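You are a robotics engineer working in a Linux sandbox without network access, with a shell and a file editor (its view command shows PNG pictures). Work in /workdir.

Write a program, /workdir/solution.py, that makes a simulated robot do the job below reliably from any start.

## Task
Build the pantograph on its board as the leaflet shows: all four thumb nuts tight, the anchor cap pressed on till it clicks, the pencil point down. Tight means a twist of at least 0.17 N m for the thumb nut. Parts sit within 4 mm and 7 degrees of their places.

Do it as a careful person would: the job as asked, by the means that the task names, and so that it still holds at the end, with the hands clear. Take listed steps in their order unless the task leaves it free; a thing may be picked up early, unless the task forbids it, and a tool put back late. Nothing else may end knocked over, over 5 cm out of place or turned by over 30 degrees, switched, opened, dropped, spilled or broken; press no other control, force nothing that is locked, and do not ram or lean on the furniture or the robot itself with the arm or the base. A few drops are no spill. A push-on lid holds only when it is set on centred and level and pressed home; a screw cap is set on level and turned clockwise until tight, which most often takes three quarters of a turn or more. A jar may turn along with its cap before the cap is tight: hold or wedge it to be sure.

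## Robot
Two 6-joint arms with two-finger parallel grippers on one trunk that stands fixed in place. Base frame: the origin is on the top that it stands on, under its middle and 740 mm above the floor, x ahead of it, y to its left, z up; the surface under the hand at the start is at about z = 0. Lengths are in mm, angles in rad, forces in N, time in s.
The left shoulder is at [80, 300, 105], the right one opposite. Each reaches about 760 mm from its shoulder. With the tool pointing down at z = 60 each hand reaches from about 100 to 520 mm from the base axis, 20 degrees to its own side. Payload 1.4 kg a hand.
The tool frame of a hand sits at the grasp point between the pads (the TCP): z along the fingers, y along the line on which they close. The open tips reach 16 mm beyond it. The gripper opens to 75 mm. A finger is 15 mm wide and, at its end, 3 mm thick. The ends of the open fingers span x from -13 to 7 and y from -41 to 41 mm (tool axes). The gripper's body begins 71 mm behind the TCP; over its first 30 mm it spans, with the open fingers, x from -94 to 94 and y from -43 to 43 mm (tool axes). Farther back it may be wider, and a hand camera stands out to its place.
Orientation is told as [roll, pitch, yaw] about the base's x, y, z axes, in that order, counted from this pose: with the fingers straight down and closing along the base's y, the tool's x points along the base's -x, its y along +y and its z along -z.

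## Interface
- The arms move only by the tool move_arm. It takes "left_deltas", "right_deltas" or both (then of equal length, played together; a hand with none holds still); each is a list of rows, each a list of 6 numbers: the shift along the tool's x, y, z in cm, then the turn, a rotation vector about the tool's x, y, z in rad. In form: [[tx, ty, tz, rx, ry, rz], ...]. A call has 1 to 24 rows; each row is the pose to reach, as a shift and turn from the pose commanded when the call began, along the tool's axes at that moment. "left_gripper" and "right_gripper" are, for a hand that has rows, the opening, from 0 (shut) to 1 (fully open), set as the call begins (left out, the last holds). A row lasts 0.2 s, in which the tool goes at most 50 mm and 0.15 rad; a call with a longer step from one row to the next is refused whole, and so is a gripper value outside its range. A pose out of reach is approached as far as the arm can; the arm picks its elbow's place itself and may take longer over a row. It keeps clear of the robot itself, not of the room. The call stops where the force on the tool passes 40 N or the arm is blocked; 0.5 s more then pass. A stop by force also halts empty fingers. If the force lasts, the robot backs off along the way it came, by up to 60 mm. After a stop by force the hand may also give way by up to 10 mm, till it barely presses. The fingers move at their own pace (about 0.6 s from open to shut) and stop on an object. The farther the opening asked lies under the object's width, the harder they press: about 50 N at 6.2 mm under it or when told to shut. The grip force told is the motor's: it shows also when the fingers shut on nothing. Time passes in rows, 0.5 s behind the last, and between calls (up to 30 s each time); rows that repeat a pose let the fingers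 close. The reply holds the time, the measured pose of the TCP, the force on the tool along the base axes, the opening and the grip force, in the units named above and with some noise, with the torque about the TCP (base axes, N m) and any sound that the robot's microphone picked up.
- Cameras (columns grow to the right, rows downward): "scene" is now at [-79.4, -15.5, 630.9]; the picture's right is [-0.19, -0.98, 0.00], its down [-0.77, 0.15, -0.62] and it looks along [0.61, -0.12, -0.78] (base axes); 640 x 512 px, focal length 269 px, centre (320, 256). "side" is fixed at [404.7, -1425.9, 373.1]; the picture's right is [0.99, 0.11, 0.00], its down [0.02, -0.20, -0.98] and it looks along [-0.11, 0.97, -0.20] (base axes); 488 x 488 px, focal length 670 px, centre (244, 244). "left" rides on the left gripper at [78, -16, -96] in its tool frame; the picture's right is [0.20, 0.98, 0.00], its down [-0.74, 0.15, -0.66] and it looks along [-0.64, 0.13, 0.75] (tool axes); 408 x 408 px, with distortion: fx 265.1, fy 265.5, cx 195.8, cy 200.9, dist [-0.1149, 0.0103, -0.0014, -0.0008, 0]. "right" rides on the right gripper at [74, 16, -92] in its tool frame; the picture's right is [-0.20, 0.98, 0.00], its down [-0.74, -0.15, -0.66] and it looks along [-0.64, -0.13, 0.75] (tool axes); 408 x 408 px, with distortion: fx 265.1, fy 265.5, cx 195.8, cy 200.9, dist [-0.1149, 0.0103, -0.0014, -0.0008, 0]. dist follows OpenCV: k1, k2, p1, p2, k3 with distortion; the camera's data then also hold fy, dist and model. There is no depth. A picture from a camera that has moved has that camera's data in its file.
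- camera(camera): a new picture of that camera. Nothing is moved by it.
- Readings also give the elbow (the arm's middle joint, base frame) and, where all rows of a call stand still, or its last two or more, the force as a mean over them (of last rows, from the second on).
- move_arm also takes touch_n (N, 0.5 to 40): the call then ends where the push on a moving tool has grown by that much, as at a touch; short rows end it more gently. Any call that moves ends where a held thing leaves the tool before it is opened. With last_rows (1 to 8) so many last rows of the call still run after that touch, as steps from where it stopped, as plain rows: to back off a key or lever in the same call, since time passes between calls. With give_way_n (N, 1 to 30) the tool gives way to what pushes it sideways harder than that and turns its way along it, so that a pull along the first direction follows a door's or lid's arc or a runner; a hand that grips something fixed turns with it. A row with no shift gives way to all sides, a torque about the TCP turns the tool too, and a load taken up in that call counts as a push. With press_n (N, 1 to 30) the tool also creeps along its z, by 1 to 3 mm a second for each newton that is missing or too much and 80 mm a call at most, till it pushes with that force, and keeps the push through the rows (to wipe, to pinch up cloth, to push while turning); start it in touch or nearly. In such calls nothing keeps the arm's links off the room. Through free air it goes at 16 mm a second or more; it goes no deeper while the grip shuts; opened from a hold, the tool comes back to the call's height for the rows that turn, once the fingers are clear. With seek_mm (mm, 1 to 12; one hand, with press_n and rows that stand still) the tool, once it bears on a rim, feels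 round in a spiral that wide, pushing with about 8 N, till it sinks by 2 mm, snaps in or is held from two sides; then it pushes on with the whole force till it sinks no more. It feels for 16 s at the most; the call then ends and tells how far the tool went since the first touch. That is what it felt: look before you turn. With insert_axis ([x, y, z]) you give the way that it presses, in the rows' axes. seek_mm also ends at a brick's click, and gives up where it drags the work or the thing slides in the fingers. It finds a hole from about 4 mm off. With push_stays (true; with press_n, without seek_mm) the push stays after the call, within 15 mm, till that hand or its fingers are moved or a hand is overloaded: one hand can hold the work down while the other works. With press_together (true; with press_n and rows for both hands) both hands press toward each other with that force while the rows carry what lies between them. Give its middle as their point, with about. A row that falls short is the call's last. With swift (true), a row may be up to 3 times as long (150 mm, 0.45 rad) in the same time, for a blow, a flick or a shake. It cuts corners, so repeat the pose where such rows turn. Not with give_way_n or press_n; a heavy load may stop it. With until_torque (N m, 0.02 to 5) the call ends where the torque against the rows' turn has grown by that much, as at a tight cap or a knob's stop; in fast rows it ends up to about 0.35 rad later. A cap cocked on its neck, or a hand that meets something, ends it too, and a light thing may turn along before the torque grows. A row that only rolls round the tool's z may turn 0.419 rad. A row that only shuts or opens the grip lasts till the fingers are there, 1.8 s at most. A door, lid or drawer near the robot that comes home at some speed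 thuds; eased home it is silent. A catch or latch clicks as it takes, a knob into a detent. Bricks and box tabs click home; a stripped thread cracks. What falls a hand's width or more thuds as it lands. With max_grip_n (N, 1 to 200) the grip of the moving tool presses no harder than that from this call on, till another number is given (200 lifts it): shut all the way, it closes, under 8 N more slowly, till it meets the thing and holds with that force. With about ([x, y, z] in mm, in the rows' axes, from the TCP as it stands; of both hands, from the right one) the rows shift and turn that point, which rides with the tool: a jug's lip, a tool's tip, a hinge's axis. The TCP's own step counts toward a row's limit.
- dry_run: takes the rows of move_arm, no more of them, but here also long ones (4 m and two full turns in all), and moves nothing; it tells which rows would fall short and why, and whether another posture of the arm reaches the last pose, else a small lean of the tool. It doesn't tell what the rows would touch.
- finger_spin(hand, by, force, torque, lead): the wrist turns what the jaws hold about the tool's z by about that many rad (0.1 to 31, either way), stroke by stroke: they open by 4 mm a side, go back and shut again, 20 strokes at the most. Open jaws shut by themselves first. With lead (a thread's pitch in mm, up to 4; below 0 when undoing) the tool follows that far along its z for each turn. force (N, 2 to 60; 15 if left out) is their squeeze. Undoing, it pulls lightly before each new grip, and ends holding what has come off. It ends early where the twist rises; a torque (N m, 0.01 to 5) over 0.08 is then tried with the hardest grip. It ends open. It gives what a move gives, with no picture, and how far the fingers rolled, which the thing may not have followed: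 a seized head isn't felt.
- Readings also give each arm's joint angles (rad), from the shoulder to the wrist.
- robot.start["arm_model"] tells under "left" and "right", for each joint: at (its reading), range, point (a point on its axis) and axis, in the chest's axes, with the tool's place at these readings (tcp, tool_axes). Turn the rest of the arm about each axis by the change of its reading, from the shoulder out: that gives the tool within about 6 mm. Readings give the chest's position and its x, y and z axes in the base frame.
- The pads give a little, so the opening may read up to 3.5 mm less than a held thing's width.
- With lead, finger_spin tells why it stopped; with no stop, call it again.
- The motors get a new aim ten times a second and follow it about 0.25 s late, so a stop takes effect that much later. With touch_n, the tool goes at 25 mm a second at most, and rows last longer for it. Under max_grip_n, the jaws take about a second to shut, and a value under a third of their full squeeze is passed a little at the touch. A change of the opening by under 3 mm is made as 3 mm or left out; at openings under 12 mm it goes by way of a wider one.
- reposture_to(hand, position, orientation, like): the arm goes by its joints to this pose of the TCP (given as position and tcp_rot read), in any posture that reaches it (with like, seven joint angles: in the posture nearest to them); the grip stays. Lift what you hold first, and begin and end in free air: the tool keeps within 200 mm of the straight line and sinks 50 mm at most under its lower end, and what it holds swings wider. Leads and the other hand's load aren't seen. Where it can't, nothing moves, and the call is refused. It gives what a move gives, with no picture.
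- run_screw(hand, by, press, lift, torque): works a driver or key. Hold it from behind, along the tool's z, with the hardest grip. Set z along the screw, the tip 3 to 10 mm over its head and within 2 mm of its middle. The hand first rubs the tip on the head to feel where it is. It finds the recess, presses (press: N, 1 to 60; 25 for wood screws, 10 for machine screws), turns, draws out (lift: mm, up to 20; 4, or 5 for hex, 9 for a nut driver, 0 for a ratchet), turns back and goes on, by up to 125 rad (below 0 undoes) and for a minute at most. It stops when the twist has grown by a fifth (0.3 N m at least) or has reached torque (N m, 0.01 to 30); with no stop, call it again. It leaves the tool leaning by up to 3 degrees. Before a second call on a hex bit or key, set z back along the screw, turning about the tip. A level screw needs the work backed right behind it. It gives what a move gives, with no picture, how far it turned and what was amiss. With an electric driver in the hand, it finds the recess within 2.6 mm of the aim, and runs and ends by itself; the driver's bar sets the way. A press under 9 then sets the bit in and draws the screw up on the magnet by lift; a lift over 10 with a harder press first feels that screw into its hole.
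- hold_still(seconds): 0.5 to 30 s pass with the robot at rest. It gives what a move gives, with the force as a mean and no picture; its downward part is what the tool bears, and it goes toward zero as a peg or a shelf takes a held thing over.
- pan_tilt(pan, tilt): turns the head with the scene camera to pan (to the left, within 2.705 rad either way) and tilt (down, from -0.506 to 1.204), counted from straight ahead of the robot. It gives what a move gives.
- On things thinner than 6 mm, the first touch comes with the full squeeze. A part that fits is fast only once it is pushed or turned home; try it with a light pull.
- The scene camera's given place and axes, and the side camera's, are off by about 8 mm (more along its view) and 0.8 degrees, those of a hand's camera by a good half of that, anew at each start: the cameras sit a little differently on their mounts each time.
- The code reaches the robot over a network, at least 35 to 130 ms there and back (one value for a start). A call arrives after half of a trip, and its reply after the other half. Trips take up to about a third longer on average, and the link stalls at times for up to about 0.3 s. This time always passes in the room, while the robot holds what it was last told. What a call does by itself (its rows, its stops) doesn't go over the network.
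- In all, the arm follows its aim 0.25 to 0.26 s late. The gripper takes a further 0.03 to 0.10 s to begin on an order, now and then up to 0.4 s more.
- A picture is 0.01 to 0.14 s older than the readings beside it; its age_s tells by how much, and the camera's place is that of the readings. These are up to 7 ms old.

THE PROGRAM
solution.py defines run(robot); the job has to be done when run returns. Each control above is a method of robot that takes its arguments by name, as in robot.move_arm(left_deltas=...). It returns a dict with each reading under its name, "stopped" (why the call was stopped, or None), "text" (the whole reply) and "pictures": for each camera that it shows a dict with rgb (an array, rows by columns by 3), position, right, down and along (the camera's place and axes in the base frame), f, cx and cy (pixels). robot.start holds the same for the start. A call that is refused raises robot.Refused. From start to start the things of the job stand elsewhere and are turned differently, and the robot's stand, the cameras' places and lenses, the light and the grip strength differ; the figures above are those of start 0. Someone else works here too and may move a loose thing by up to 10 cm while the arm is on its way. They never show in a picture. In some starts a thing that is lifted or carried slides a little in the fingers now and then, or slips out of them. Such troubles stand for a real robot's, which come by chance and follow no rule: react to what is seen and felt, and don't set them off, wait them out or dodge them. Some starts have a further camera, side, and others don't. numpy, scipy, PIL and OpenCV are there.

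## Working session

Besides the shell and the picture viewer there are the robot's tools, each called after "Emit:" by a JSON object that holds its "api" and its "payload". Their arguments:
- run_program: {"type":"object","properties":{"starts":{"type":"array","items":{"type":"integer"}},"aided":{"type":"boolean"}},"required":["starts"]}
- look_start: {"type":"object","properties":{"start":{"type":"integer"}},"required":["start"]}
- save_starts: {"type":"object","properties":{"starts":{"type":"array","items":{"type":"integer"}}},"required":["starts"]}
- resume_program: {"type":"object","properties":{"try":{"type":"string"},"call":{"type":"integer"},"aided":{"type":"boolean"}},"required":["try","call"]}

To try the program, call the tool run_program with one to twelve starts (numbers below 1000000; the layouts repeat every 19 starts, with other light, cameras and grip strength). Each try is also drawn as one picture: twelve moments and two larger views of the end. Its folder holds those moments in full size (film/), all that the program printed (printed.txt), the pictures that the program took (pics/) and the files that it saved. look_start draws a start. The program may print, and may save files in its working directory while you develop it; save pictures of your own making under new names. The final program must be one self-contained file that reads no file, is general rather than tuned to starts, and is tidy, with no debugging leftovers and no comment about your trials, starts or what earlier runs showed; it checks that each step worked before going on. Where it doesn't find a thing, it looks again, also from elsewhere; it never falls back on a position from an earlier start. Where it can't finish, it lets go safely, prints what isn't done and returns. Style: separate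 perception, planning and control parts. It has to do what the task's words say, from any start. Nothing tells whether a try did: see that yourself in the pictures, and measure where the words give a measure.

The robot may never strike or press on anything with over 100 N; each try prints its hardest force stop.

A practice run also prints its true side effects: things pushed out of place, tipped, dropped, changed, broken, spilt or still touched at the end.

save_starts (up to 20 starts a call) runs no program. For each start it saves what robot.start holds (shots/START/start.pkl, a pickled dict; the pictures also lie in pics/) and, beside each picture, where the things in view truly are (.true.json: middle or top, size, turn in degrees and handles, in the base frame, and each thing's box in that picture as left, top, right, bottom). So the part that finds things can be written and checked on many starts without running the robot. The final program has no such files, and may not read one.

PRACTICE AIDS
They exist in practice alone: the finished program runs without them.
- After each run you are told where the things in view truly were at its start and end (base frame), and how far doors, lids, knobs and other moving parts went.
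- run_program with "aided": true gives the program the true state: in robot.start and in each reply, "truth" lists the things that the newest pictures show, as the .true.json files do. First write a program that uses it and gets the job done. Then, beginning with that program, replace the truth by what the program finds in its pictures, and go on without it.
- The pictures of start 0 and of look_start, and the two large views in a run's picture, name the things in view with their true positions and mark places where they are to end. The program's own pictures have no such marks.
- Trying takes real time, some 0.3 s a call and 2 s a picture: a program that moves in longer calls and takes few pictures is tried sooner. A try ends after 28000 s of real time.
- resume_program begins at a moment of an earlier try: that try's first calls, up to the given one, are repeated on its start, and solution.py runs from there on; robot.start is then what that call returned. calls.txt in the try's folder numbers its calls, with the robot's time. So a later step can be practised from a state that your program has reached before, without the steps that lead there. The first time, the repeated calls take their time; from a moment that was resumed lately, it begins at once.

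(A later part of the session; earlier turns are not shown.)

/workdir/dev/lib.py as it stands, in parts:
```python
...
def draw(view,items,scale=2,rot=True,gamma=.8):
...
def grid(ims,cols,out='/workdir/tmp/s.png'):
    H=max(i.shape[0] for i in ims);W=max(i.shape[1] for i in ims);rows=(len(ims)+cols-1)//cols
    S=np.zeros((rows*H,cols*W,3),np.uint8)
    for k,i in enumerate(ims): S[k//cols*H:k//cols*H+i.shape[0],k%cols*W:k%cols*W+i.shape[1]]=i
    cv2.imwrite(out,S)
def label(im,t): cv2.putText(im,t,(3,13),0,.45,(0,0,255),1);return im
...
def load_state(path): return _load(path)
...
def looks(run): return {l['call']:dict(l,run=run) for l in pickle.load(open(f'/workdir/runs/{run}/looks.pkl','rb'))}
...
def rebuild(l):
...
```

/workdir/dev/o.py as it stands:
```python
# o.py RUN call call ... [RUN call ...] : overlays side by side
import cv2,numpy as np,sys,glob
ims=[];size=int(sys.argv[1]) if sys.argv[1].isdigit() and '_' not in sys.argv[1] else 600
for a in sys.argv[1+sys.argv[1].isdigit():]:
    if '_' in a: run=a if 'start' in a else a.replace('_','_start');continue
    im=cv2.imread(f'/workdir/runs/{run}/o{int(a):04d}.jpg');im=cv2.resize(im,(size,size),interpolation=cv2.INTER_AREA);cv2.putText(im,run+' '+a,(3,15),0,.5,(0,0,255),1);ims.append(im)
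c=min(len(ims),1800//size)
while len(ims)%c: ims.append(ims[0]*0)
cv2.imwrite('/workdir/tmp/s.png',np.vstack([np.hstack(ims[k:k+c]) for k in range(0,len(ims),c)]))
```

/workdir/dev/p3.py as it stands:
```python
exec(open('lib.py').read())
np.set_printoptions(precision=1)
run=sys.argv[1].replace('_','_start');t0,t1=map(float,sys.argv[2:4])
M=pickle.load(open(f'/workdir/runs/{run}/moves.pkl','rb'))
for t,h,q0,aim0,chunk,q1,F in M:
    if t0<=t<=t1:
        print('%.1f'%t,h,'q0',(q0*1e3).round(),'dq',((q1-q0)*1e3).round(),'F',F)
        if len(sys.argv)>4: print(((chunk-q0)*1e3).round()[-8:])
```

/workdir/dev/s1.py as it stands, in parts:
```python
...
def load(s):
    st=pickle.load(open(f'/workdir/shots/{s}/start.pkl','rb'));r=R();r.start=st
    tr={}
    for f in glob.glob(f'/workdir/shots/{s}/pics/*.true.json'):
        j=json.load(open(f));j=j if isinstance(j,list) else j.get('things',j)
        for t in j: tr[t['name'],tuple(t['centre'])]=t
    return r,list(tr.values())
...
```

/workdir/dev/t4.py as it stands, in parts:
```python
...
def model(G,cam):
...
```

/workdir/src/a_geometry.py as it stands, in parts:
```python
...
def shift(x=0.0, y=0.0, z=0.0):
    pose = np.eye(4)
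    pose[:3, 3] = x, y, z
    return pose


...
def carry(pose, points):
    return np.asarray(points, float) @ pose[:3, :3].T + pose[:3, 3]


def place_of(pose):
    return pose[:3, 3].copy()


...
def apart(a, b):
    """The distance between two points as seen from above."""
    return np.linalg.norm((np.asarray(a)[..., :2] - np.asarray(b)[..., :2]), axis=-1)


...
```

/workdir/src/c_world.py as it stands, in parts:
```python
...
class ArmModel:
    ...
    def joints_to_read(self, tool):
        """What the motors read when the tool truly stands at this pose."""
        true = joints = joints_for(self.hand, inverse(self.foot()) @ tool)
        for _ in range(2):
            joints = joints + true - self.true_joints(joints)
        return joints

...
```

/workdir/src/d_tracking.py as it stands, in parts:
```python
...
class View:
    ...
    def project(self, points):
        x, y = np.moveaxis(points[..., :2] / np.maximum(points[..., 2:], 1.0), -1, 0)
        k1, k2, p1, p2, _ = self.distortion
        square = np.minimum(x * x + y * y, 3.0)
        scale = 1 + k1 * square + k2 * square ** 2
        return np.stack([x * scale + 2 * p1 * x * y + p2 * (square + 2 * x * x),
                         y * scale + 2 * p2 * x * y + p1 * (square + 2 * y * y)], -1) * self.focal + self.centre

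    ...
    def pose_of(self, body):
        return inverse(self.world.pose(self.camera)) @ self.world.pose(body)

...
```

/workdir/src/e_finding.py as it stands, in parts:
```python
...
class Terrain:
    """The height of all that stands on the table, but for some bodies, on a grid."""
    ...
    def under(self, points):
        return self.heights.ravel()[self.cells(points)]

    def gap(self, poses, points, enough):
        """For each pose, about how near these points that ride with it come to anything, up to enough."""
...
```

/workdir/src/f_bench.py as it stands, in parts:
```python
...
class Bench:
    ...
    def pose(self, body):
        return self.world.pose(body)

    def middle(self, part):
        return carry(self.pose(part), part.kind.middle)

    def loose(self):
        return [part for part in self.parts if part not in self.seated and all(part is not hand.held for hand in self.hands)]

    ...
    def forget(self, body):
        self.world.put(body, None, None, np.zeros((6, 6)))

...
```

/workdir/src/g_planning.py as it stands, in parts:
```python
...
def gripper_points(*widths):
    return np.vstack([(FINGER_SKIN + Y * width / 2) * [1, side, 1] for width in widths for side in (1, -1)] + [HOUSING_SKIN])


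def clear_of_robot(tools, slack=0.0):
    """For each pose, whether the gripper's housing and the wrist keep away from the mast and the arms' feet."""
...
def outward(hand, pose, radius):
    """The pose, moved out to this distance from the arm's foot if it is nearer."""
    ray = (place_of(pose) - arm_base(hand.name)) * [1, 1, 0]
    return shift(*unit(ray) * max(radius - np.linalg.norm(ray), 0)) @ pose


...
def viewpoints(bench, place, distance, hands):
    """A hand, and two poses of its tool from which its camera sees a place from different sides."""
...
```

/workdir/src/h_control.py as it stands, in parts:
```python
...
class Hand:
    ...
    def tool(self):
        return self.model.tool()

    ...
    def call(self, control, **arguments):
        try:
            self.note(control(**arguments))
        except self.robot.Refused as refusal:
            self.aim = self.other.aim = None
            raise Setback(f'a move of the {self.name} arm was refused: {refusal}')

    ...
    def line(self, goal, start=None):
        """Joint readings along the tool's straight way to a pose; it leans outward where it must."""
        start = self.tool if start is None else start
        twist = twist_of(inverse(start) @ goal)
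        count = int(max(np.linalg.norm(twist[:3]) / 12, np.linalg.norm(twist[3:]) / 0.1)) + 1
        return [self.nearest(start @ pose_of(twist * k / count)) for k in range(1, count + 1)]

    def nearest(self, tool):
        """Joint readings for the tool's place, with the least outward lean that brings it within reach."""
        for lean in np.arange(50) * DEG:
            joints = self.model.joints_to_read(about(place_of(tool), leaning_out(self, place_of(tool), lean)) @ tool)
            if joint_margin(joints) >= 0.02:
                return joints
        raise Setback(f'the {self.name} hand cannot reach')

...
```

View /workdir/tmp/s.png

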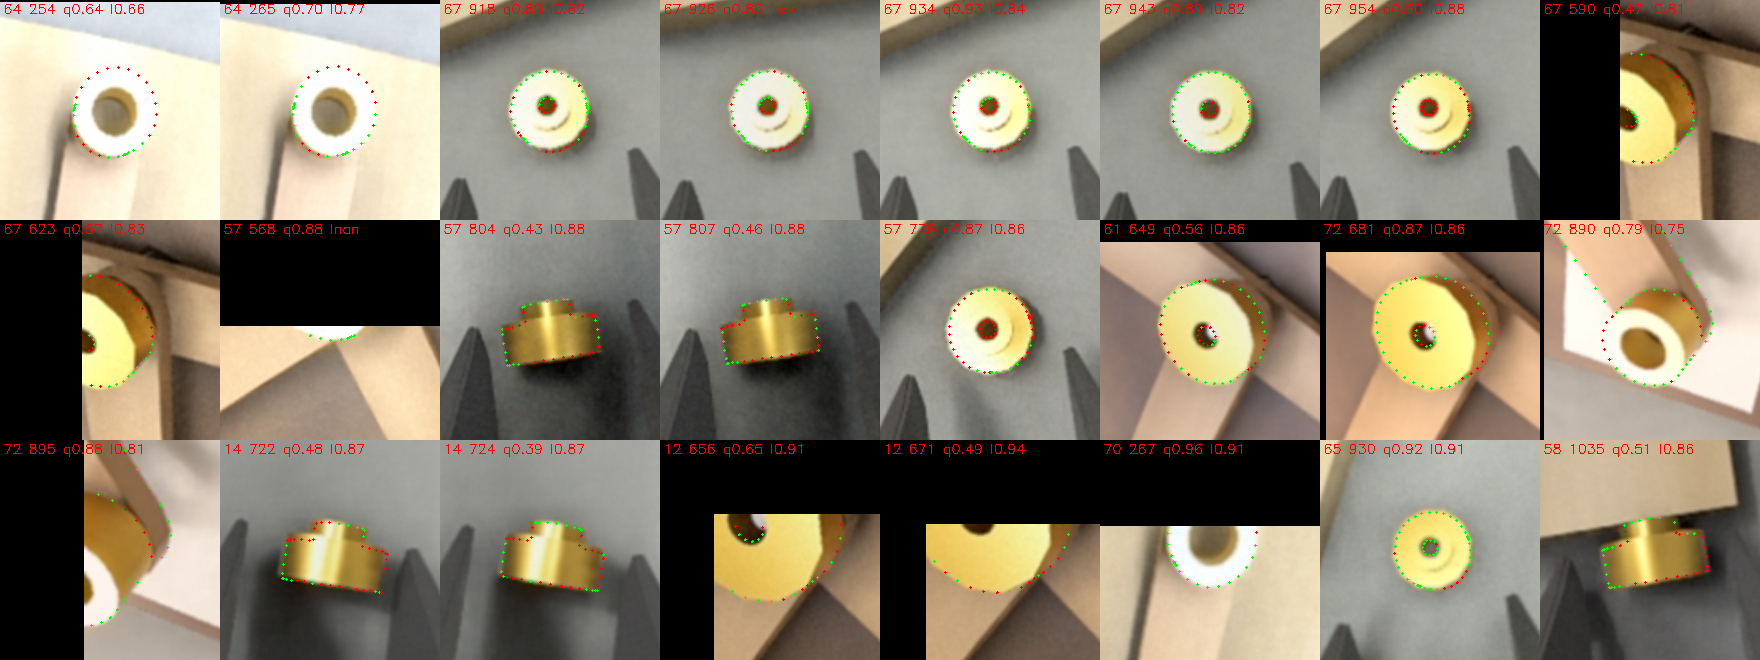

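```bash
cd /workdir/dev; ./lg 039_57 1490 1560 'look|line up|offset|drift|CHECK' 230; echo ....; ./lg 039_57 1950 2010 'line up|offset|drift|CHECK' 230; echo ....; ./lg 039_58 2420 2470 'look|line up|offset|drift|CHECK' 230
```

```text
1507.4 c807 before grip true-est [ 0.4 -1.4] low -5.0/-0.1 tilt 90/90
1510.0 c809 gripped 22.1 49.8
1510.0 c809 in hand [ 0.39 -0.21 -0.82 -6.46 -3.78 5.61]
1512.0 c811 grip check [ 0.01 0. 0.03 0.24 -0.19 -0.17] true-est [ 0.2 -1.3] low 10.0/14.8 tilt 90/90
1519.0 c814 grip check [ -0.14 -0.48 0.41 -21.5 -2.07 14.1 ] true-est [-0.7 -0.5] low 23.0/25.0 tilt 18/18
1524.5 c817 set down true-est [-0. -0.9] low -3.0/-0.5 tilt 19/18
1532.1 c822 guesses 12 False 0.94 S0 z0 [((0.81), 0.95)] | 0.90 u4 z1 [((0.85), 0.94)] | 0.89 u6 z1 [((0.83), 0.94)] | 0.88 u6 z1 [((0.81), 0.94)]
1532.1 c822 SETBACK no clear way for the right hand
1558.0 c830 guesses 12 False 1.02 S0 z1 [((0.94), 0.97)] | 0.96 u2 z2 [((0.96), 0.95)] | 0.95 u2 z3 [((0.96), 0.95)] | 0.95 u1 z2 [((0.94), 0.95)]
....
1953.3 c1019 look 1019 r: pivot_board 41 q0.93 d0.1/1; board 23 q0.96 d0.7/1
1953.3 c1019 guesses 12 False 0.95 S0 z0 [((0.84), 0.94)] | 0.94 u10 z0 [((0.93), 0.94)] | 0.93 u8 z1 [((0.93), 0.94)] | 0.92 u11 z1 [((0.91), 0.94)]
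1961.7 c1022 look 1022 r: pivot_board 25 q0.89 d0.6/2
1961.7 c1022 guesses 12 False 0.98 S0 z-0 [((0.84), 0.94), ((0.93), 0.95)] | 0.93 u3 z-1 [((0.93), 0.94), ((0.9), 0.95)] | 0.93 u1 z-0 [((0.88), 0.94), ((0.95), 0.95)] | 0.93 u2 z-0 [((0.88), 0.94), ((0.96), 0.95)]
1961.7 c1022 ADOPTED thumb nut true-est [ 0.4 -1.3] low 0.0/0.1 tilt 0/0
1961.7 c1022 PLAN thumb nut cost 4.7 take 2.4 direct 4.7 right final grip [-2.49 0. 20. ] lean -12 q [-0.05 0.38 0.2 -0.83 0.01 -0.07] [ 1.01 0.03 0.43 -0.56 0.23 1.3 ]
1966.2 c1024 look 1024 r: thumb_nut 45 q0.93 d0.3/53; pivot_board 35 q0.97 d0.8/2
1970.4 c1026 look 1026 r: thumb_nut 40 q0.92 d0.6/468; pivot_board 39 q0.97 d0.2/1; thumb_nut 40 q0.85 d0.1/13
1972.7 c1028 look 1028 r: pivot_board 38 q0.97 d0.3/1; thumb_nut 40 q0.85 d0.3/8
1981.5 c1035 look 1035 r: pivot_board 38 q0.95 d0.4/2; thumb_nut 40 q0.76 d0.2/4
1981.5 c1035 before grip true-est [ 0.1 -0.7] low 0.0/-0.3 tilt 0/0
1984.2 c1037 gripped 0.0 38.2
1985.4 c1038 SETBACK the grip has missed
1991.2 c1042 look 1042 r: pivot_board 30 q0.94 d0.3/1
1991.2 c1042 guesses 12 False 0.97 S0 z-0 [((0.87), 0.95)] | 0.93 u4 z0 [((0.91), 0.95)] | 0.93 u2 z1 [((0.91), 0.95)] | 0.92 u2 z1 [((0.9), 0.95)]
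1997.6 c1044 look 1044 r: pivot_board 42 q0.98 d0.6/2; board 23 q0.96 d0.2/0
1997.6 c1044 guesses 12 False 0.98 S0 z-0 [((0.87), 0.95), ((0.94), 0.93)] | 0.94 u2 z-0 [((0.91), 0.95), ((0.96), 0.95)] | 0.93 u1 z-0 [((0.9), 0.95), ((0.94), 0.94)] | 0.93 u1 z-0 [((0.88), 0.95), ((0.96), 0.94)]
1997.6 c1044 ADOPTED thumb nut true-est [-0.5 0.1] low 0.0/0.0 tilt 0/0
1997.6 c1044 PLAN thumb nut cost 4.9 take 3.0 direct 4.9 right final grip [ 1.25 0. 19.59] lean 6 q [-0.07 0.7 -0.26 -0.38 0.04 -0.25] [ 1.2 0.13 0.36 -0.5 -0.07 1.12]
2005.9 c1047 look 1047 r: thumb_nut 49 q0.92 d0.4/8; pivot_board 36 q0.97 d0.6/2
2008.4 c1049 look 1049 r: thumb_nut 52 q0.83 d0.3/3; pivot_board 32 q0.97 d0.7/2; thumb_nut 52 q0.89 d0.5/7
....
2425.0 c1294 before grip true-est [ 0.4 -0.3] low -1.0/-0.2 tilt 90/90
2427.4 c1296 gripped 16.8 55.5
2427.4 c1296 in hand [-0.55 0.23 1.48 9.34 13.61 -5.94]
2429.4 c1298 grip check [ 0.09 -0.09 0.46 -8.75 -0.7 6.14] true-est [0.4 0.4] low 16.0/17.3 tilt 91/91
2436.3 c1301 grip check [ 0.07 0.03 0.21 1.48 -8.1 -0.99] true-est [ 0.1 -0.7] low 22.0/22.5 tilt 18/18
2440.1 c1303 set down true-est [ 0.2 -0.1] low 0.0/-0.1 tilt 19/19
2447.7 c1308 guesses 12 False 1.00 S0 z0 [((0.97), 0.91)] | 0.97 u17 z1 [((0.98), 0.96)] | 0.97 u16 z1 [((0.98), 0.96)] | 0.95 u2 z2 [((0.98), 0.93)]
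2447.7 c1308 SETBACK no clear way for the left hand
```

```bash
cd /workdir/dev; python3 p3.py 039_57 1966 1986 v | cut -c1-220; ./lg 039_57 1970 1986 'xx' 200 | tail -8; grep -h -n "" ../runs/039_start57/calls.txt | sed -n '1030,1040p' | cut -c1-200; python3 o.py 600 039_57 1028 1035 1042 822 039_58 1308
```

```text
1966.2 right q0 [ -75.  453. -138. -357.   22. -717.] dq [  18. -142.  248. -306.  -17.  652.] F [ 2.4  0.3  0.6  0.   0.  -0.1]
[[  17.  -99.  144. -196.  -23.  392.]
 [  20. -120.  178. -238.  -25.  482.]
 [  23. -142.  212. -281.  -27.  572.]
 [  25. -160.  242. -308.  -28.  631.]
 [  27. -169.  257. -320.  -29.  657.]
 [  27. -172.  262. -323.  -29.  663.]
 [  27. -172.  262. -323.  -29.  663.]
 [  22. -154.  247. -306.  -14.  649.]]
1970.4 right q0 [ -57.  311.  110. -663.    5.  -65.] dq [   2.   32.   41.  -65.  -89. -458.] F [-1.2 -0.5  0.5  0.  -0.1  0. ]
[[   9.   44.   49.  -73.  -84. -367.]
 [  10.   46.   52.  -77.  -90. -401.]
 [  10.   49.   55.  -81.  -97. -436.]
 [  11.   52.   58.  -83. -101. -459.]
 [  11.   53.   59.  -84. -103. -469.]
 [  11.   54.   59.  -85. -103. -471.]
 [  11.   54.   59.  -85. -103. -471.]
 [   6.   35.   44.  -68.  -88. -457.]]
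1972.7 right q0 [ -55.  344.  151. -728.  -84. -523.] dq [ -2.  15.  22. -42.   1.  10.] F [-0.7 -0.2  7.6 -0.1  0.2 -0. ]
[[ -3.  28.  26. -44.   0.  16.]
 [ -5.  37.  34. -60.   1.  18.]
 [ -6.  45.  42. -75.   1.  19.]
 [ -7.  54.  50. -91.   1.  21.]
 [ -7.  60.  56. -96.   1.  21.]
 [ -7.  60.  56. -96.   1.  21.]
 [ -2.  42.  41. -79.   1.   7.]]
1974.3 right q0 [ -57.  359.  172. -769.  -83. -513.] dq [-1. -1.  1. -0. -0. -1.] F [-0.8  0.8  8.1 -0.1  0.1 -0. ]
[[ -6.  35.  28. -49.   1.   0.]
 [ -7.  46.  35. -55.   1.   0.]
 [ -7.  46.  35. -55.   1.   0.]
 [ -2.  27.  20. -38.   1.   0.]]
1975.8 right q0 [ -59.  358.  173. -770.  -83. -514.] dq [-1.  5. -6.  6. -0.  0.] F [-5.3  0.4  7.  -0.1  0.1 -0. ]
[[ -1.  44.   0. -32.   0.   0.]
 [ -1.  59.   0. -35.   0.   0.]
 [ -1.  59.   0. -35.   0.   0.]
 [ -1.  40.   0. -18.   0.   0.]]
1977.2 right q0 [ -59.  362.  167. -763.  -84. -513.] dq [ 1. -2.  2. -3. -0. -1.] F [-1.9  0.5  8.5 -0.1  0.1 -0. ]
[[ -1.  33.  30. -54.   1.   1.]
 [ -1.  42.  40. -61.   1.   1.]
 [ -1.  42.  40. -61.   1.   1.]
 [ -1.  23.  25. -44.   1.   1.]]
1978.7 right q0 [ -58.  361.  170. -766.  -84. -514.] dq [-1.  0. -0. -0.  0.  1.] F [-0.9  0.6  9.8 -0.2  0.1 -0. ]
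[[ -5.  34.  29. -52.   1.   1.]
 [ -7.  43.  38. -58.   1.   1.]
 [ -7.  43.  38. -58.   1.   1.]
 [ -2.  24.  23. -41.   1.   1.]]
1980.1 right q0 [ -59.  361.  170. -766.  -84. -514.] dq [0. 0. 0. 0. 0. 0.] F [-0.4  0.9  8.4 -0.1  0.2 -0.1]
[[ -5.  34.  29. -52.   1.   1.]
 [ -7.  43.  38. -58.   1.   1.]
 [ -7.  43.  38. -58.   1.   1.]
 [ -2.  24.  23. -41.   1.   1.]]
1981.5 right q0 [ -59.  361.  170. -766.  -84. -514.] dq [ 0. -0.  0.  0. -0. -0.] F [-1.1  0.4 10.5 -0.1  0.1 -0.1]
[[ -5.  34.  29. -52.   1.   1.]
 [ -7.  43.  38. -58.   1.   1.]
 [ -7.  43.  38. -58.   1.   1.]
 [ -2.  24.  23. -41.   1.   1.]]
1983.1 right q0 [ -58.  361.  170. -766.  -84. -514.] dq [ -0.   9.   2. -16. -12.   4.] F [ 0.5 -0.3  2.9 -0.1  0.1  0. ]
[[ -2.  24.  23. -41.   1.   1.]
 [ -2.  24.  23. -41.   1.   1.]]
1984.2 right q0 [ -59.  370.  171. -782.  -96. -510.] dq [0. 0. 0. 0. 0. 0.] F [ 0.1  0.4  4.7 -0.1  0.1 -0. ]
[[ -2.  15.  21. -26.  13.  -3.]
 [ -2.  15.  21. -26.  13.  -3.]]
1985.4 right q0 [ -59.  370.  171. -782.  -96. -510.] dq [-2. -2.  4. -9.  8.  1.] F [ 1.   1.   1.5 -0.1  0.1 -0. ]
[[ -2.  15.  21. -26.  13.  -3.]
 [ -2.  15.  21. -26.  13.  -3.]]
1970.4 c1026 look 1026 r: thumb_nut 40 q0.92 d0.6/468; pivot_board 39 q0.97 d0.2/1; thumb_nut 40 q0.85 d0.1/13
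1970.4 c1026 drift 0.9
1972.7 c1028 look 1028 r: pivot_board 38 q0.97 d0.3/1; thumb_nut 40 q0.85 d0.3/8
1981.5 c1035 look 1035 r: pivot_board 38 q0.95 d0.4/2; thumb_nut 40 q0.76 d0.2/4
1981.5 c1035 before grip true-est [ 0.1 -0.7] low 0.0/-0.3 tilt 0/0
1984.2 c1037 gripped 0.0 38.2
1985.4 c1038 SETBACK the grip has missed
1030:1030 1975.8 s move_arm
1031:1031 1977.2 s move_arm
1032:1032 1978.7 s move_arm
1033:1033 1980.1 s move_arm
1034:1034 1981.5 s move_arm
1035:1035 1981.6 s camera
1036:1036 1983.1 s move_arm
1037:1037 1984.2 s move_arm
1038:1038 1985.4 s move_arm
1039:1039 1986.4 s move_arm
1040:1040 1988.4 s move_arm
```

View /workdir/tmp/s.png

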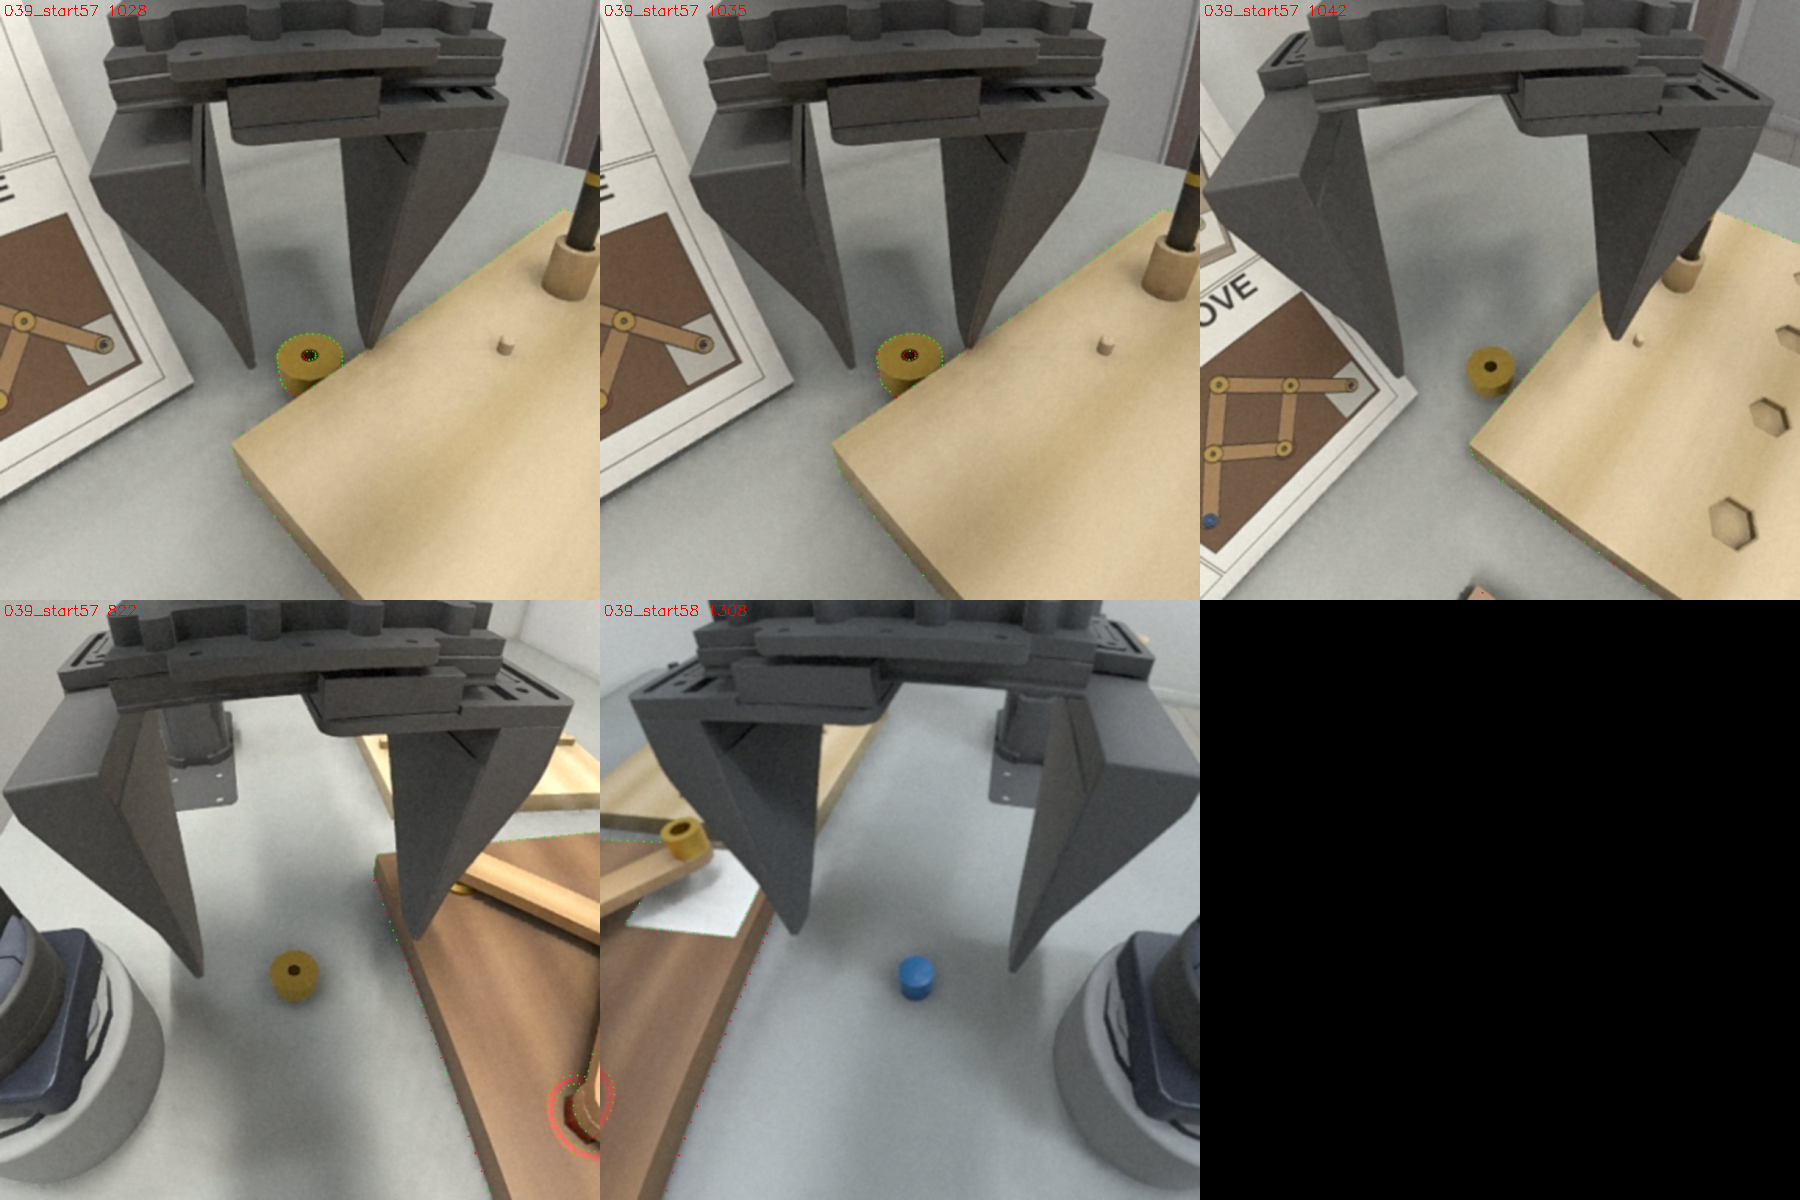

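```bash
cd /workdir/dev; ls ../runs/039_start57/state8[0-3]* ../runs/039_start58/state130*; cat > g7.py <<'E'
from lib import *
os.chdir('/tmp')
for run,st,t,name in(('039_start57',glob.glob('/workdir/runs/039_start57/state8[12]?.pkl')[0],1532.2,'thumb nut'),('039_start58',glob.glob('/workdir/runs/039_start58/state130?.pkl')[0],2447.8,'anchor cap')):
    b=load_state(st);mv=[m for m in pickle.load(open(f'/workdir/runs/{run}/moves.pkl','rb')) if m[0]<=t][-1]
    part=min([p for p in b.loose() if p.name==name and p.known],key=lambda p:apart(b.middle(p),(130,0,0)));place=b.middle(part);b.forget(part)
    hand,poses=viewpoints(b,place,70,b.hands);print(hand.name,mv[1],place,[hand.model.joints_to_read(p) for p in poses],[place_of(p) for p in poses])
    hand.model.joints=mv[5];hand.width=75;print(mv[5])
    terrain,start,goal=Terrain(b.world),hand.tool,poses[1];points=gripper_points(75)
    for radius,height in itertools.product((0,),np.arange(min(start[2,3],goal[2,3]),230,24)):
        ends=[shift(0,0,max(height-pose[2,3],0))@pose for pose in(start,goal)]
        try:
            up,down=hand.line(ends[0]),hand.line(ends[1],goal)[::-1]+hand.line(goal,goal)
            across=[hand.nearest(outward(hand,pose,radius)) for pose in ends]+down[:1]
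        except Setback as e: print(height,e);continue
        tools=np.array([hand.model.tool(j) for a,c in zip(up[-1:]+across,across) for j in np.linspace(a,c,int(np.abs(c-a).max()/0.025)+2)])
        g=terrain.gap(tools,points,18);k=g.argmin();P=carry(tools[k],points);print(height,g.min(),clear_of_robot(tools,8).all(),place_of(tools[k]),P[(P[:,2]-terrain.under(P)).argmin()])
E
python3 g7.py
```

```text
../runs/039_start57/state820.pkl
../runs/039_start58/state1306.pkl
right right [115.47  28.18  10.53] [array([ 1.43,  0.3 ,  0.06, -0.41,  0.03,  0.14]), array([ 1.37,  0.5 , -0.2 , -0.11,  0.02, -1.9 ])] [array([115.47,   3.18,  80.53]), array([96.6 , 57.12, 76.34])]
[ 1.42  0.3   0.06 -0.41  0.03  0.14]
76.34123152216634 -244.63625 False [87.68 21.03 83.36] [73.81 55.85 63.22]
100.34123152216634 -223.80356 False [ 87.67  20.84 104.32] [-17.09  21.75 176.2 ]
124.34123152216634 -201.55118 False [ 87.32  21.29 127.03] [-17.75  22.43 198.45]
148.34123152216634 -179.25726 False [ 87.02  21.92 149.68] [-18.29  23.21 220.74]
172.34123152216634 -158.20752 False [ 90.44  14.69 172.03] [110.53 -20.26 155.25]
196.34123152216634 -138.68054 False [ 90.24  15.06 195.03] [110.17 -18.69 175.8 ]
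220.34123152216634 -119.61609 False [ 90.25  15.19 218.03] [110.43 -16.96 196.46]
left left [113.4  -28.72  11.33] [array([-1.44,  0.31,  0.04, -0.41,  0.  , -0.15]), array([-1.38,  0.51, -0.22, -0.11,  0.01,  1.89])] [array([113.4 ,  -3.72,  81.33]), array([ 94.42, -57.68,  77.11])]
[-1.44  0.31  0.03 -0.4   0.   -0.15]
77.10646096746197 -243.19116 False [ 85.13 -22.11  84.84] [-16.41 -19.71 161.34]
101.10646096746197 -223.02785 False [ 85.12 -21.93 105.1 ] [-19.63 -23.38 176.97]
125.10646096746197 -200.87923 False [ 84.52 -23.21 127.83] [-17.72 -22.17 203.42]
149.10646096746197 -178.4113 False [ 84.37 -23.44 150.49] [-12.82  -9.22 222.11]
173.10646096746197 -157.33902 False [ 88.58 -14.72 172.86] [-13.17  15.57 242.66]
197.10646096746197 -137.84265 False [ 88.08 -15.47 195.89] [-15.16  17.55 262.16]
221.10646096746197 -119.425415 False [ 88.08 -15.56 218.94] [108.96  15.96 197.1 ]
```

```bash
cd /workdir/dev; ./lg 039_61 1925 2075 'line up|drift|CHECK|look|twist|guesses' 200 | cut -c1-170; echo ...; ./lg 039_65 120 200 'line up|drift|CHECK|look|guesses' 200 | cut -c1-200
```

```text
1932.9 c1029 grip check [-0.54 0.01 0.06 -7.79 5.06 15.36] true-est [-0.5 3.2] low 72.0/73.8 tilt 1/1
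1935.4 c1031 offset [-2. 0.23 8.39 9.89 13.97 -0. ] true-est [-0.2 2.7] low 51.0/52.7 tilt 1/1
1941.3 c1036 offset [-1.61 0.53 9.95 -1.82 12.32 0. ] true-est [-0.9 2.5] low 53.0/54.3 tilt 1/1
1945.4 c1040 offset [-1.59 0.43 9.74 -0.69 12.03 -0. ] true-est [-1. 2.4] low 53.0/54.1 tilt 1/1
1949.3 c1044 offset [-1.67 0.48 9.69 1.2 10.12 0. ] true-est [-0. 2.5] low 53.0/54.1 tilt 1/1
1953.0 c1047 offset [-0.13 -0.99 12.57 -6.74 -2.6 -0. ] true-est [-0.9 2.7] low 56.0/57.0 tilt 1/0
1954.5 c1049 offset [ 1.5 0.55 13.02 1.4 -10.69 -0. ] true-est [-1. 3.7] low 56.0/57.4 tilt 0/1
1955.9 c1051 offset [ 0.11 -0.7 12.65 -5.18 -4.16 0. ] true-est [-0.5 3.6] low 56.0/57.0 tilt 1/0
1957.8 c1052 sunk 1.5
1957.8 c1053 offset [-0.05 -0.59 9.6 -0.16 0.1 -0. ] true-est [-0.5 2.7] low 53.0/54.0 tilt 1/0
1959.5 c1054 sunk 3.5
1959.5 c1055 offset [ 0.16 -0.75 9.54 -2.01 0.07 0. ] true-est [-0.6 3.5] low 53.0/53.9 tilt 1/0
1959.5 c1055 NOT IN thumb nut
1962.0 c1057 grip check [-0.46 0.1 0.19 -0.01 7.02 0.29] true-est [-0.9 4. ] low 66.0/68.1 tilt 1/0
1964.3 c1059 offset [-0.57 -0.14 10.2 5.6 8.06 -0. ] true-est [-1.3 3.3] low 53.0/54.6 tilt 1/1
1966.0 c1061 offset [-0.21 0.1 10.18 1.83 5.09 0. ] true-est [-0.9 4. ] low 53.0/54.6 tilt 1/0
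1967.6 c1063 offset [ 0.08 1.77 12.07 3.46 1.49 -0. ] true-est [-1.3 3.5] low 55.0/56.4 tilt 0/0
1971.5 c1067 offset [ 0.6 -0.29 12.36 -4.28 0.63 -0. ] true-est [-0.9 3.2] low 55.0/56.7 tilt 0/0
1973.4 c1068 sunk 1.5
1973.4 c1069 offset [ 0.75 -0.29 9.85 -1.15 2.24 0. ] true-est [-0.9 3.1] low 53.0/54.2 tilt 0/0
1975.1 c1070 sunk 3.5
1975.1 c1071 offset [ 0.81 -0.38 9.91 -1.46 1.77 -0. ] true-est [-1. 4.] low 53.0/54.3 tilt 0/0
1975.1 c1071 NOT IN thumb nut
1977.6 c1073 grip check [-0.42 0.06 0.18 -0.72 9.12 1.31] true-est [-1.8 3.1] low 62.0/65.2 tilt 1/1
1980.0 c1075 offset [ 1. 0.52 10.37 5.19 5.07 -0. ] true-est [-1.1 3.9] low 53.0/54.7 tilt 0/0
1981.7 c1077 offset [ 0.38 0.29 10.29 0.53 6.76 0. ] true-est [-1.5 4.4] low 53.0/54.6 tilt 0/0
1983.2 c1079 offset [ 0.46 -1.11 16.39 -15.03 2.72 0. ] true-est [-1.6 3.8] low 59.0/60.7 tilt 1/1
1984.7 c1081 offset [-0.29 0.83 16.25 -6.53 4.3 -0. ] true-est [-1.2 4.3] low 59.0/60.6 tilt 0/0
1986.2 c1083 offset [ 0.44 -0.45 16.56 -11.32 0.77 -0. ] true-est [-1. 4.1] low 59.0/60.9 tilt 1/1
1988.5 c1084 sunk 1.5
1988.5 c1085 offset [ 0.08 0.03 10.32 -1.67 9.58 0. ] true-est [-1.8 3.5] low 53.0/54.6 tilt 0/1
1990.2 c1086 sunk 3.5
1990.2 c1087 offset [ 0.7 -0.22 10.14 2.47 9.75 0. ] true-est [-1.8 3.8] low 53.0/54.5 tilt 0/1
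1990.2 c1087 NOT IN thumb nut
1993.0 c1089 grip check [-0.33 0.06 0.17 -0.82 5.69 1.33] true-est [-1.5 4.2] low 61.0/63.2 tilt 0/1
1994.6 c1091 offset [-0.47 0.79 17.06 -3.26 4.59 -0. ] true-est [-1.4 4.8] low 59.0/61.4 tilt 0/0
1996.3 c1093 offset [ 0.37 -0.88 17.18 -17.59 1.69 0. ] true-est [-1.4 4.4] low 59.0/61.4 tilt 1/1
1998.6 c1094 sunk 1.5
1998.6 c1095 offset [ 0.27 -0.46 10.38 -5.85 8.15 -0. ] true-est [-1.2 4.6] low 53.0/54.7 tilt 0/1
2000.5 c1096 sunk 3.5
2000.5 c1097 offset [ 0.6 -0.64 10.34 -1.11 11.15 0. ] true-est [-1.2 4.2] low 53.0/54.6 tilt 0/1
2000.5 c1097 NOT IN thumb nut
2003.0 c1099 grip check [-0.24 0.02 0.11 -2.32 3.87 3.15] true-est [-1.6 4.2] low 62.0/64.6 tilt 1/1
2004.9 c1101 offset [ 0.02 0.44 13.13 3.15 5.73 -0. ] true-est [-1.3 5. ] low 55.0/57.5 tilt 1/0
2006.6 c1103 offset [ 0.62 -0.69 12.89 -9.4 2.15 0. ] true-est [-1.9 4. ] low 55.0/57.2 tilt 1/1
2008.0 c1105 offset [ 0.53 -0.62 12.93 -8.41 2.93 -0. ] true-est [-1.9 4.1] low 55.0/57.2 tilt 1/1
2009.8 c1106 sunk 1.5
2009.8 c1107 offset [ 0.49 -0.45 10.52 -5. 6.3 -0. ] true-est [-1.8 4.2] low 53.0/54.8 tilt 0/0
2011.6 c1108 sunk 3.5
2011.6 c1109 offset [ 0.8 -0.63 10.46 -2.86 7.55 0. ] true-est [-1.8 3.8] low 53.0/54.8 tilt 0/0
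2011.6 c1109 NOT IN thumb nut
2014.0 c1111 grip check [-0.24 0.02 0.09 -1.21 7.79 1.49] true-est [-1.8 4.4] low 63.0/65.7 tilt 1/1
2015.8 c1113 offset [-0.79 1.65 12.95 5.01 8.02 -0. ] true-est [-2.1 4.3] low 55.0/57.3 tilt 1/0
2018.7 c1116 offset [ 1.01 -1.52 13.19 -13.05 0.93 -0. ] true-est [-1.8 4.3] low 55.0/57.5 tilt 1/1
2021.5 c1119 offset [ 0.2 0.07 12.92 -6.66 4.47 0. ] true-est [-1.9 4.7] low 55.0/57.2 tilt 1/0
2023.4 c1120 sunk 1.5
2023.4 c1121 offset [ 0.18 0.19 10.55 -3.31 6.39 -0. ] true-est [-1.8 4.8] low 53.0/54.9 tilt 1/0
2025.1 c1122 sunk 3.5
2025.1 c1123 offset [ 0.48 -0.11 10.51 -0.35 7.61 0. ] true-est [-1.9 4.3] low 53.0/54.8 tilt 1/0
2025.1 c1123 NOT IN thumb nut
2027.6 c1124 SETBACK the thumb nut does not go in
2034.5 c1127 grip check [-0.22 0.05 0.14 0.21 3.78 -0.24] true-est [2.7 3.5] low 18.0/22.6 tilt 8/10
2038.1 c1129 set down true-est [1.9 3.2] low -1.0/2.6 tilt 8/10
2052.4 c1136 ADOPTED thumb nut true-est [ 2.2 -0.1] low 0.0/0.0 tilt 0/0
2052.4 c1136 PLAN thumb nut cost 3.1 take 1.2 direct 3.1 left final grip [ 1.25 0. 19.59] lean 6 q [-1.49 0.73 -0.32 -0.37 0.07 -0.83] [-0.42 0.17 0.33 -0.48 -0.1 1.16]
...
 130.8 c79 before grip true-est [ 0.1 -0.1] low 13.0/13.0 tilt 0/0
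 133.1 c81 gripped 4.8 53.5
 133.1 c81 in hand [ 0.31 -0.31 0.81 -2.1 -2.25 -9.08]
 135.0 c83 MOVED black pivot [ 2.09 -0.48 7.18 -9.48 -132.15 -15.4 ]
 135.0 c83 grip check [ 2.71 -0.3 6.13 4.22 -127.9 34.14] true-est [ 0.1 -1.7] low 29.0/34.0 tilt 1/7
 140.4 c86 grip check [-0.06 -0.11 0.7 -3.32 2.15 4.92] true-est [0.4 0.4] low 47.0/54.3 tilt 7/1
 142.9 c88 offset [ 0.15 0.03 14.89 -0.39 -5.09 -1.43] true-est [1. 0.2] low 18.0/25.9 tilt 7/0
 144.2 c90 offset [ 0.16 -0.57 14.7 -2.45 -5.51 -1.05] true-est [ 0.8 -0.3] low 18.0/25.7 tilt 7/0
 146.5 c91 sunk 1.5
 146.5 c92 offset [ 0.07 -0.44 13.85 8.89 6.76 1.03] true-est [0.8 0.7] low 18.0/24.9 tilt 8/1
 148.6 c93 sunk 3.5
 148.6 c94 offset [ 0.02 -0.34 13.67 21.26 30.04 7.63] true-est [-0.1 0.6] low 18.0/24.4 tilt 9/2
 148.6 c94 NOT IN black pivot
 151.7 c96 grip check [ 0.05 0.07 0.23 2.74 -4.32 30.44] true-est [1. 0.9] low 47.0/54.5 tilt 9/2
 154.4 c98 offset [ 2.16 -0.99 15.28 -0.05 3.11 2.28] true-est [0.4 1.3] low 18.0/26.4 tilt 8/0
 158.3 c102 offset [ 2.18 -0.85 14.72 -0.37 1.22 -1.01] true-est [0.5 0.5] low 18.0/25.8 tilt 8/0
 161.9 c106 offset [ 1.75 -0.29 14.29 0.81 -0.24 -1.9 ] true-est [0.3 0.2] low 18.0/25.4 tilt 7/0
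 165.6 c110 offset [ 1.08 -0.63 14.88 -3.21 3.54 -5.14] true-est [0.6 1.2] low 18.0/25.9 tilt 8/0
 168.0 c113 offset [-0.02 -1.46 15.92 -5.83 10.47 -5.59] true-est [0.3 0.9] low 19.0/26.9 tilt 8/1
 170.3 c114 sunk 1.5
 170.3 c115 offset [-0.02 -1.79 14.77 2.5 21.88 -3.28] true-est [0.3 0.5] low 19.0/25.7 tilt 9/1
 172.6 c116 sunk 3.5
 172.6 c117 offset [-0.14 -1.81 14.55 20.3 52.51 3.58] true-est [0.3 0.3] low 19.0/25.1 tilt 11/3
 172.6 c117 NOT IN black pivot
 175.3 c119 grip check [-0.32 -0.03 0.5 -2.88 12.7 1.29] true-est [1.1 0.6] low 46.0/54.0 tilt 11/4
 175.3 c119 SETBACK the right hand cannot reach
 183.6 c122 grip check [ 0.36 -0.1 0.59 -2.34 1.31 -10.87] true-est [ 0.9 -2.2] low 17.0/24.5 tilt 2/9
 194.7 c130 set down true-est [ 0.1 -0.8] low 0.0/6.9 tilt 0/6
```

```bash
cd /workdir/dev; ./lg 039_61 1905 1934 'line up|drift|CHECK|twist|guesses' 330 | cut -c1-330; ./lg 039_65 130 141 'line up|drift|CHECK|guesses' 300; cat z.py | head -30
```

```text
1905.4 c1011 look 1011 r: thumb_nut 52 q0.72 d5.8/161; pivot_board 38 q0.95 d1.0/3
1907.9 c1013 look 1013 r: thumb_nut 46 q0.86 d4.3/81; pivot_board 33 q0.97 d0.3/1; thumb_nut 45 q0.72 d0.7/42
1913.2 c1017 look 1017 r: pivot_board 31 q0.97 d0.1/1; thumb_nut 43 q0.71 d0.4/23
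1917.1 c1021 look 1021 r: pivot_board 30 q0.97 d0.6/2; thumb_nut 43 q0.71 d0.5/20
1917.1 c1021 before grip true-est [-0.3 1.5] low -4.0/1.7 tilt 25/29
1919.3 c1023 gripped 22.1 57.4
1919.3 c1023 in hand [ -0.19 -0.08 -0.59 -12.31 -16.14 -1.25]
1921.3 c1025 look 1025 r: pivot_board 34 q0.97 d0.1/0; thumb_nut 30 q0.94 d0.8/40
1921.3 c1025 grip check [ -0.66 0.12 0.06 7.24 -34.64 -14. ] true-est [ 0.2 -0. ] low 12.0/17.8 tilt 25/27
1932.9 c1029 look 1029 r: board 76 q0.94 d1.1/2; plain_long_bar 53 q0.89 d0.3/0; short_bar 34 q0.94 d0.8/2; socket_bar 9 q0.90 d0.0/0; short_bar 39 q0.90 d0.2/0; thumb_nut 48 q0.76 d0.4/2; thumb_nut 26 q0.59 d0.5/3; thumb_nut 27 q0.96 d0.7/25
1932.9 c1029 grip check [-0.54 0.01 0.06 -7.79 5.06 15.36] true-est [-0.5 3.2] low 72.0/73.8 tilt 1/1
 130.8 c79 look 79 r: pivot_board 45 q0.98 d0.6/2; board 26 q0.83 d0.2/0; black_pivot 20 q0.82 d0.2/4
 130.8 c79 before grip true-est [ 0.1 -0.1] low 13.0/13.0 tilt 0/0
 133.1 c81 gripped 4.8 53.5
 133.1 c81 in hand [ 0.31 -0.31 0.81 -2.1 -2.25 -9.08]
 135.0 c83 MOVED black pivot [ 2.09 -0.48 7.18 -9.48 -132.15 -15.4 ]
 135.0 c83 look 83 r: pivot_board 54 q0.98 d0.2/1; board 38 q0.94 d0.3/1; black_pivot 23 q0.58 d0.4/32; black_pivot 24 q0.56 d0.4/34; black_pivot 25 q0.92 d7.5/139; black_pivot 22 q0.91 d2.8/9
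 135.0 c83 grip check [ 2.71 -0.3 6.13 4.22 -127.9 34.14] true-est [ 0.1 -1.7] low 29.0/34.0 tilt 1/7
 140.4 c86 look 86 r: board 73 q0.92 d0.5/1; black_pivot 20 q0.86 d1.9/6
 140.4 c86 grip check [-0.06 -0.11 0.7 -3.32 2.15 4.92] true-est [0.4 0.4] low 47.0/54.3 tilt 7/1
# z.py RUN call:bodyname ... zoomed crops with the model's edges
exec(open('lib.py').read())
ims=[]
for a in sys.argv[1:]:
    if '_' in a and ':' not in a: run=a.replace('_','_start');L=looks(run);continue
    c,name=a.split(':')[:2];l=L[int(c)];W,v=rebuild(l)
    fs=[f for f in l['fits'] if W.bodies[f[0]].name.startswith(name)]
    if fs: k,pose=fs[-1][0],fs[-1][3]
    else:
        k=min([k for k,b in enumerate(W.bodies) if b.name.startswith(name) and b.known],key=lambda k:np.linalg.norm(place_of(v.pose_of(W.bodies[k]))));pose=v.pose_of(W.bodies[k])
    b=W.bodies[k];px=v.project(carry(pose,np.vstack([s.vertices for s in b.solids])));mid=((px.min(0)+px.max(0))/2).round().astype(int);h=int(max(np.ptp(px,axis=0).max()/2+10,30));sc=360//(2*h)+1
    im=draw(v,[(b,pose)],sc,False,.55);im=cv2.copyMakeBorder(im,*[h*sc]*4,0)[mid[1]*sc:(mid[1]+2*h)*sc,mid[0]*sc:(mid[0]+2*h)*sc][::-1,::-1]
    ims.append(label(cv2.resize(im,(360,360),interpolation=cv2.INTER_AREA),a))
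grid(ims,min(5,len(ims)))
```

```bash
cd /workdir/dev; cat > z2.py <<'E'
# z2.py RUN call[:name] ... zoomed crop of the held (or named nearest) part at its estimated pose
exec(open('lib.py').read())
ims=[]
for a in sys.argv[1:]:
    if '_' in a and ':' not in a: run=a.replace('_','_start');L=looks(run);continue
    c,*name=a.split(':');l=L[int(c)];W,v=rebuild(l)
    k=l['held'] if not name else min([k for k,b in enumerate(W.bodies) if b.name.startswith(name[0]) and b.known],key=lambda k:np.linalg.norm(place_of(W.pose(W.bodies[k]))-place_of(l['tool'])))
    b=W.bodies[k];pose=v.pose_of(b);px=v.project(carry(pose,np.vstack([s.vertices for s in b.solids])));mid=((px.min(0)+px.max(0))/2).round().astype(int);h=int(max(np.ptp(px,axis=0).max()/2+14,30));sc=360//(2*h)+1
    im=draw(v,[(b,pose)],sc,False,.55);im=cv2.copyMakeBorder(im,*[h*sc]*4,0)[mid[1]*sc:(mid[1]+2*h)*sc,mid[0]*sc:(mid[0]+2*h)*sc][::-1,::-1]
    ims.append(label(cv2.resize(im,(360,360),interpolation=cv2.INTER_AREA),a))
grid(ims,min(5,len(ims)))
E
python3 z2.py 039_61 1013:thumb 1021:thumb 1025 1029 1073 039_65 79:black 83 86 96 122; ./lg 039_61 1885 1906 'line up|drift|CHECK|twist' 330 | cut -c1-330
```

```text
1887.1 c1006 look 1006 r: pivot_board 38 q0.92 d0.3/1
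1887.1 c1006 guesses 12 False 0.93 S90 z-0 [((0.8), 0.95)] | 0.92 S90 z-0 [((0.78), 0.95)] | 0.91 u91 z-0 [((0.87), 0.95)] | 0.87 u25 z-0 [((0.79), 0.95)]
1893.8 c1008 look 1008 r: pivot_board 28 q0.86 d0.2/1
1893.8 c1008 guesses 12 False 0.82 u28 z2 [((0.76), 0.95), ((0.66), 0.89)] | 0.81 u29 z2 [((0.74), 0.94), ((0.68), 0.89)] | 0.81 u27 z2 [((0.79), 0.95), ((0.6), 0.89)] | 0.80 u29 z2 [((0.72), 0.94), ((0.64), 0.89)]
1893.8 c1008 ADOPTED thumb nut true-est [1.6 1.8] low -5.0/5.3 tilt 28/35
1893.8 c1008 PLAN thumb nut cost 8.2 take 2.7 direct 8.2 right final grip [-4.88 0. 20.26] lean -24 q [-0.26 0.54 0.01 -0.37 0.17 -1.37] [ 1. 0.75 -0.55 -0.47 0.32 0.72]
1905.4 c1011 look 1011 r: thumb_nut 52 q0.72 d5.8/161; pivot_board 38 q0.95 d1.0/3
```

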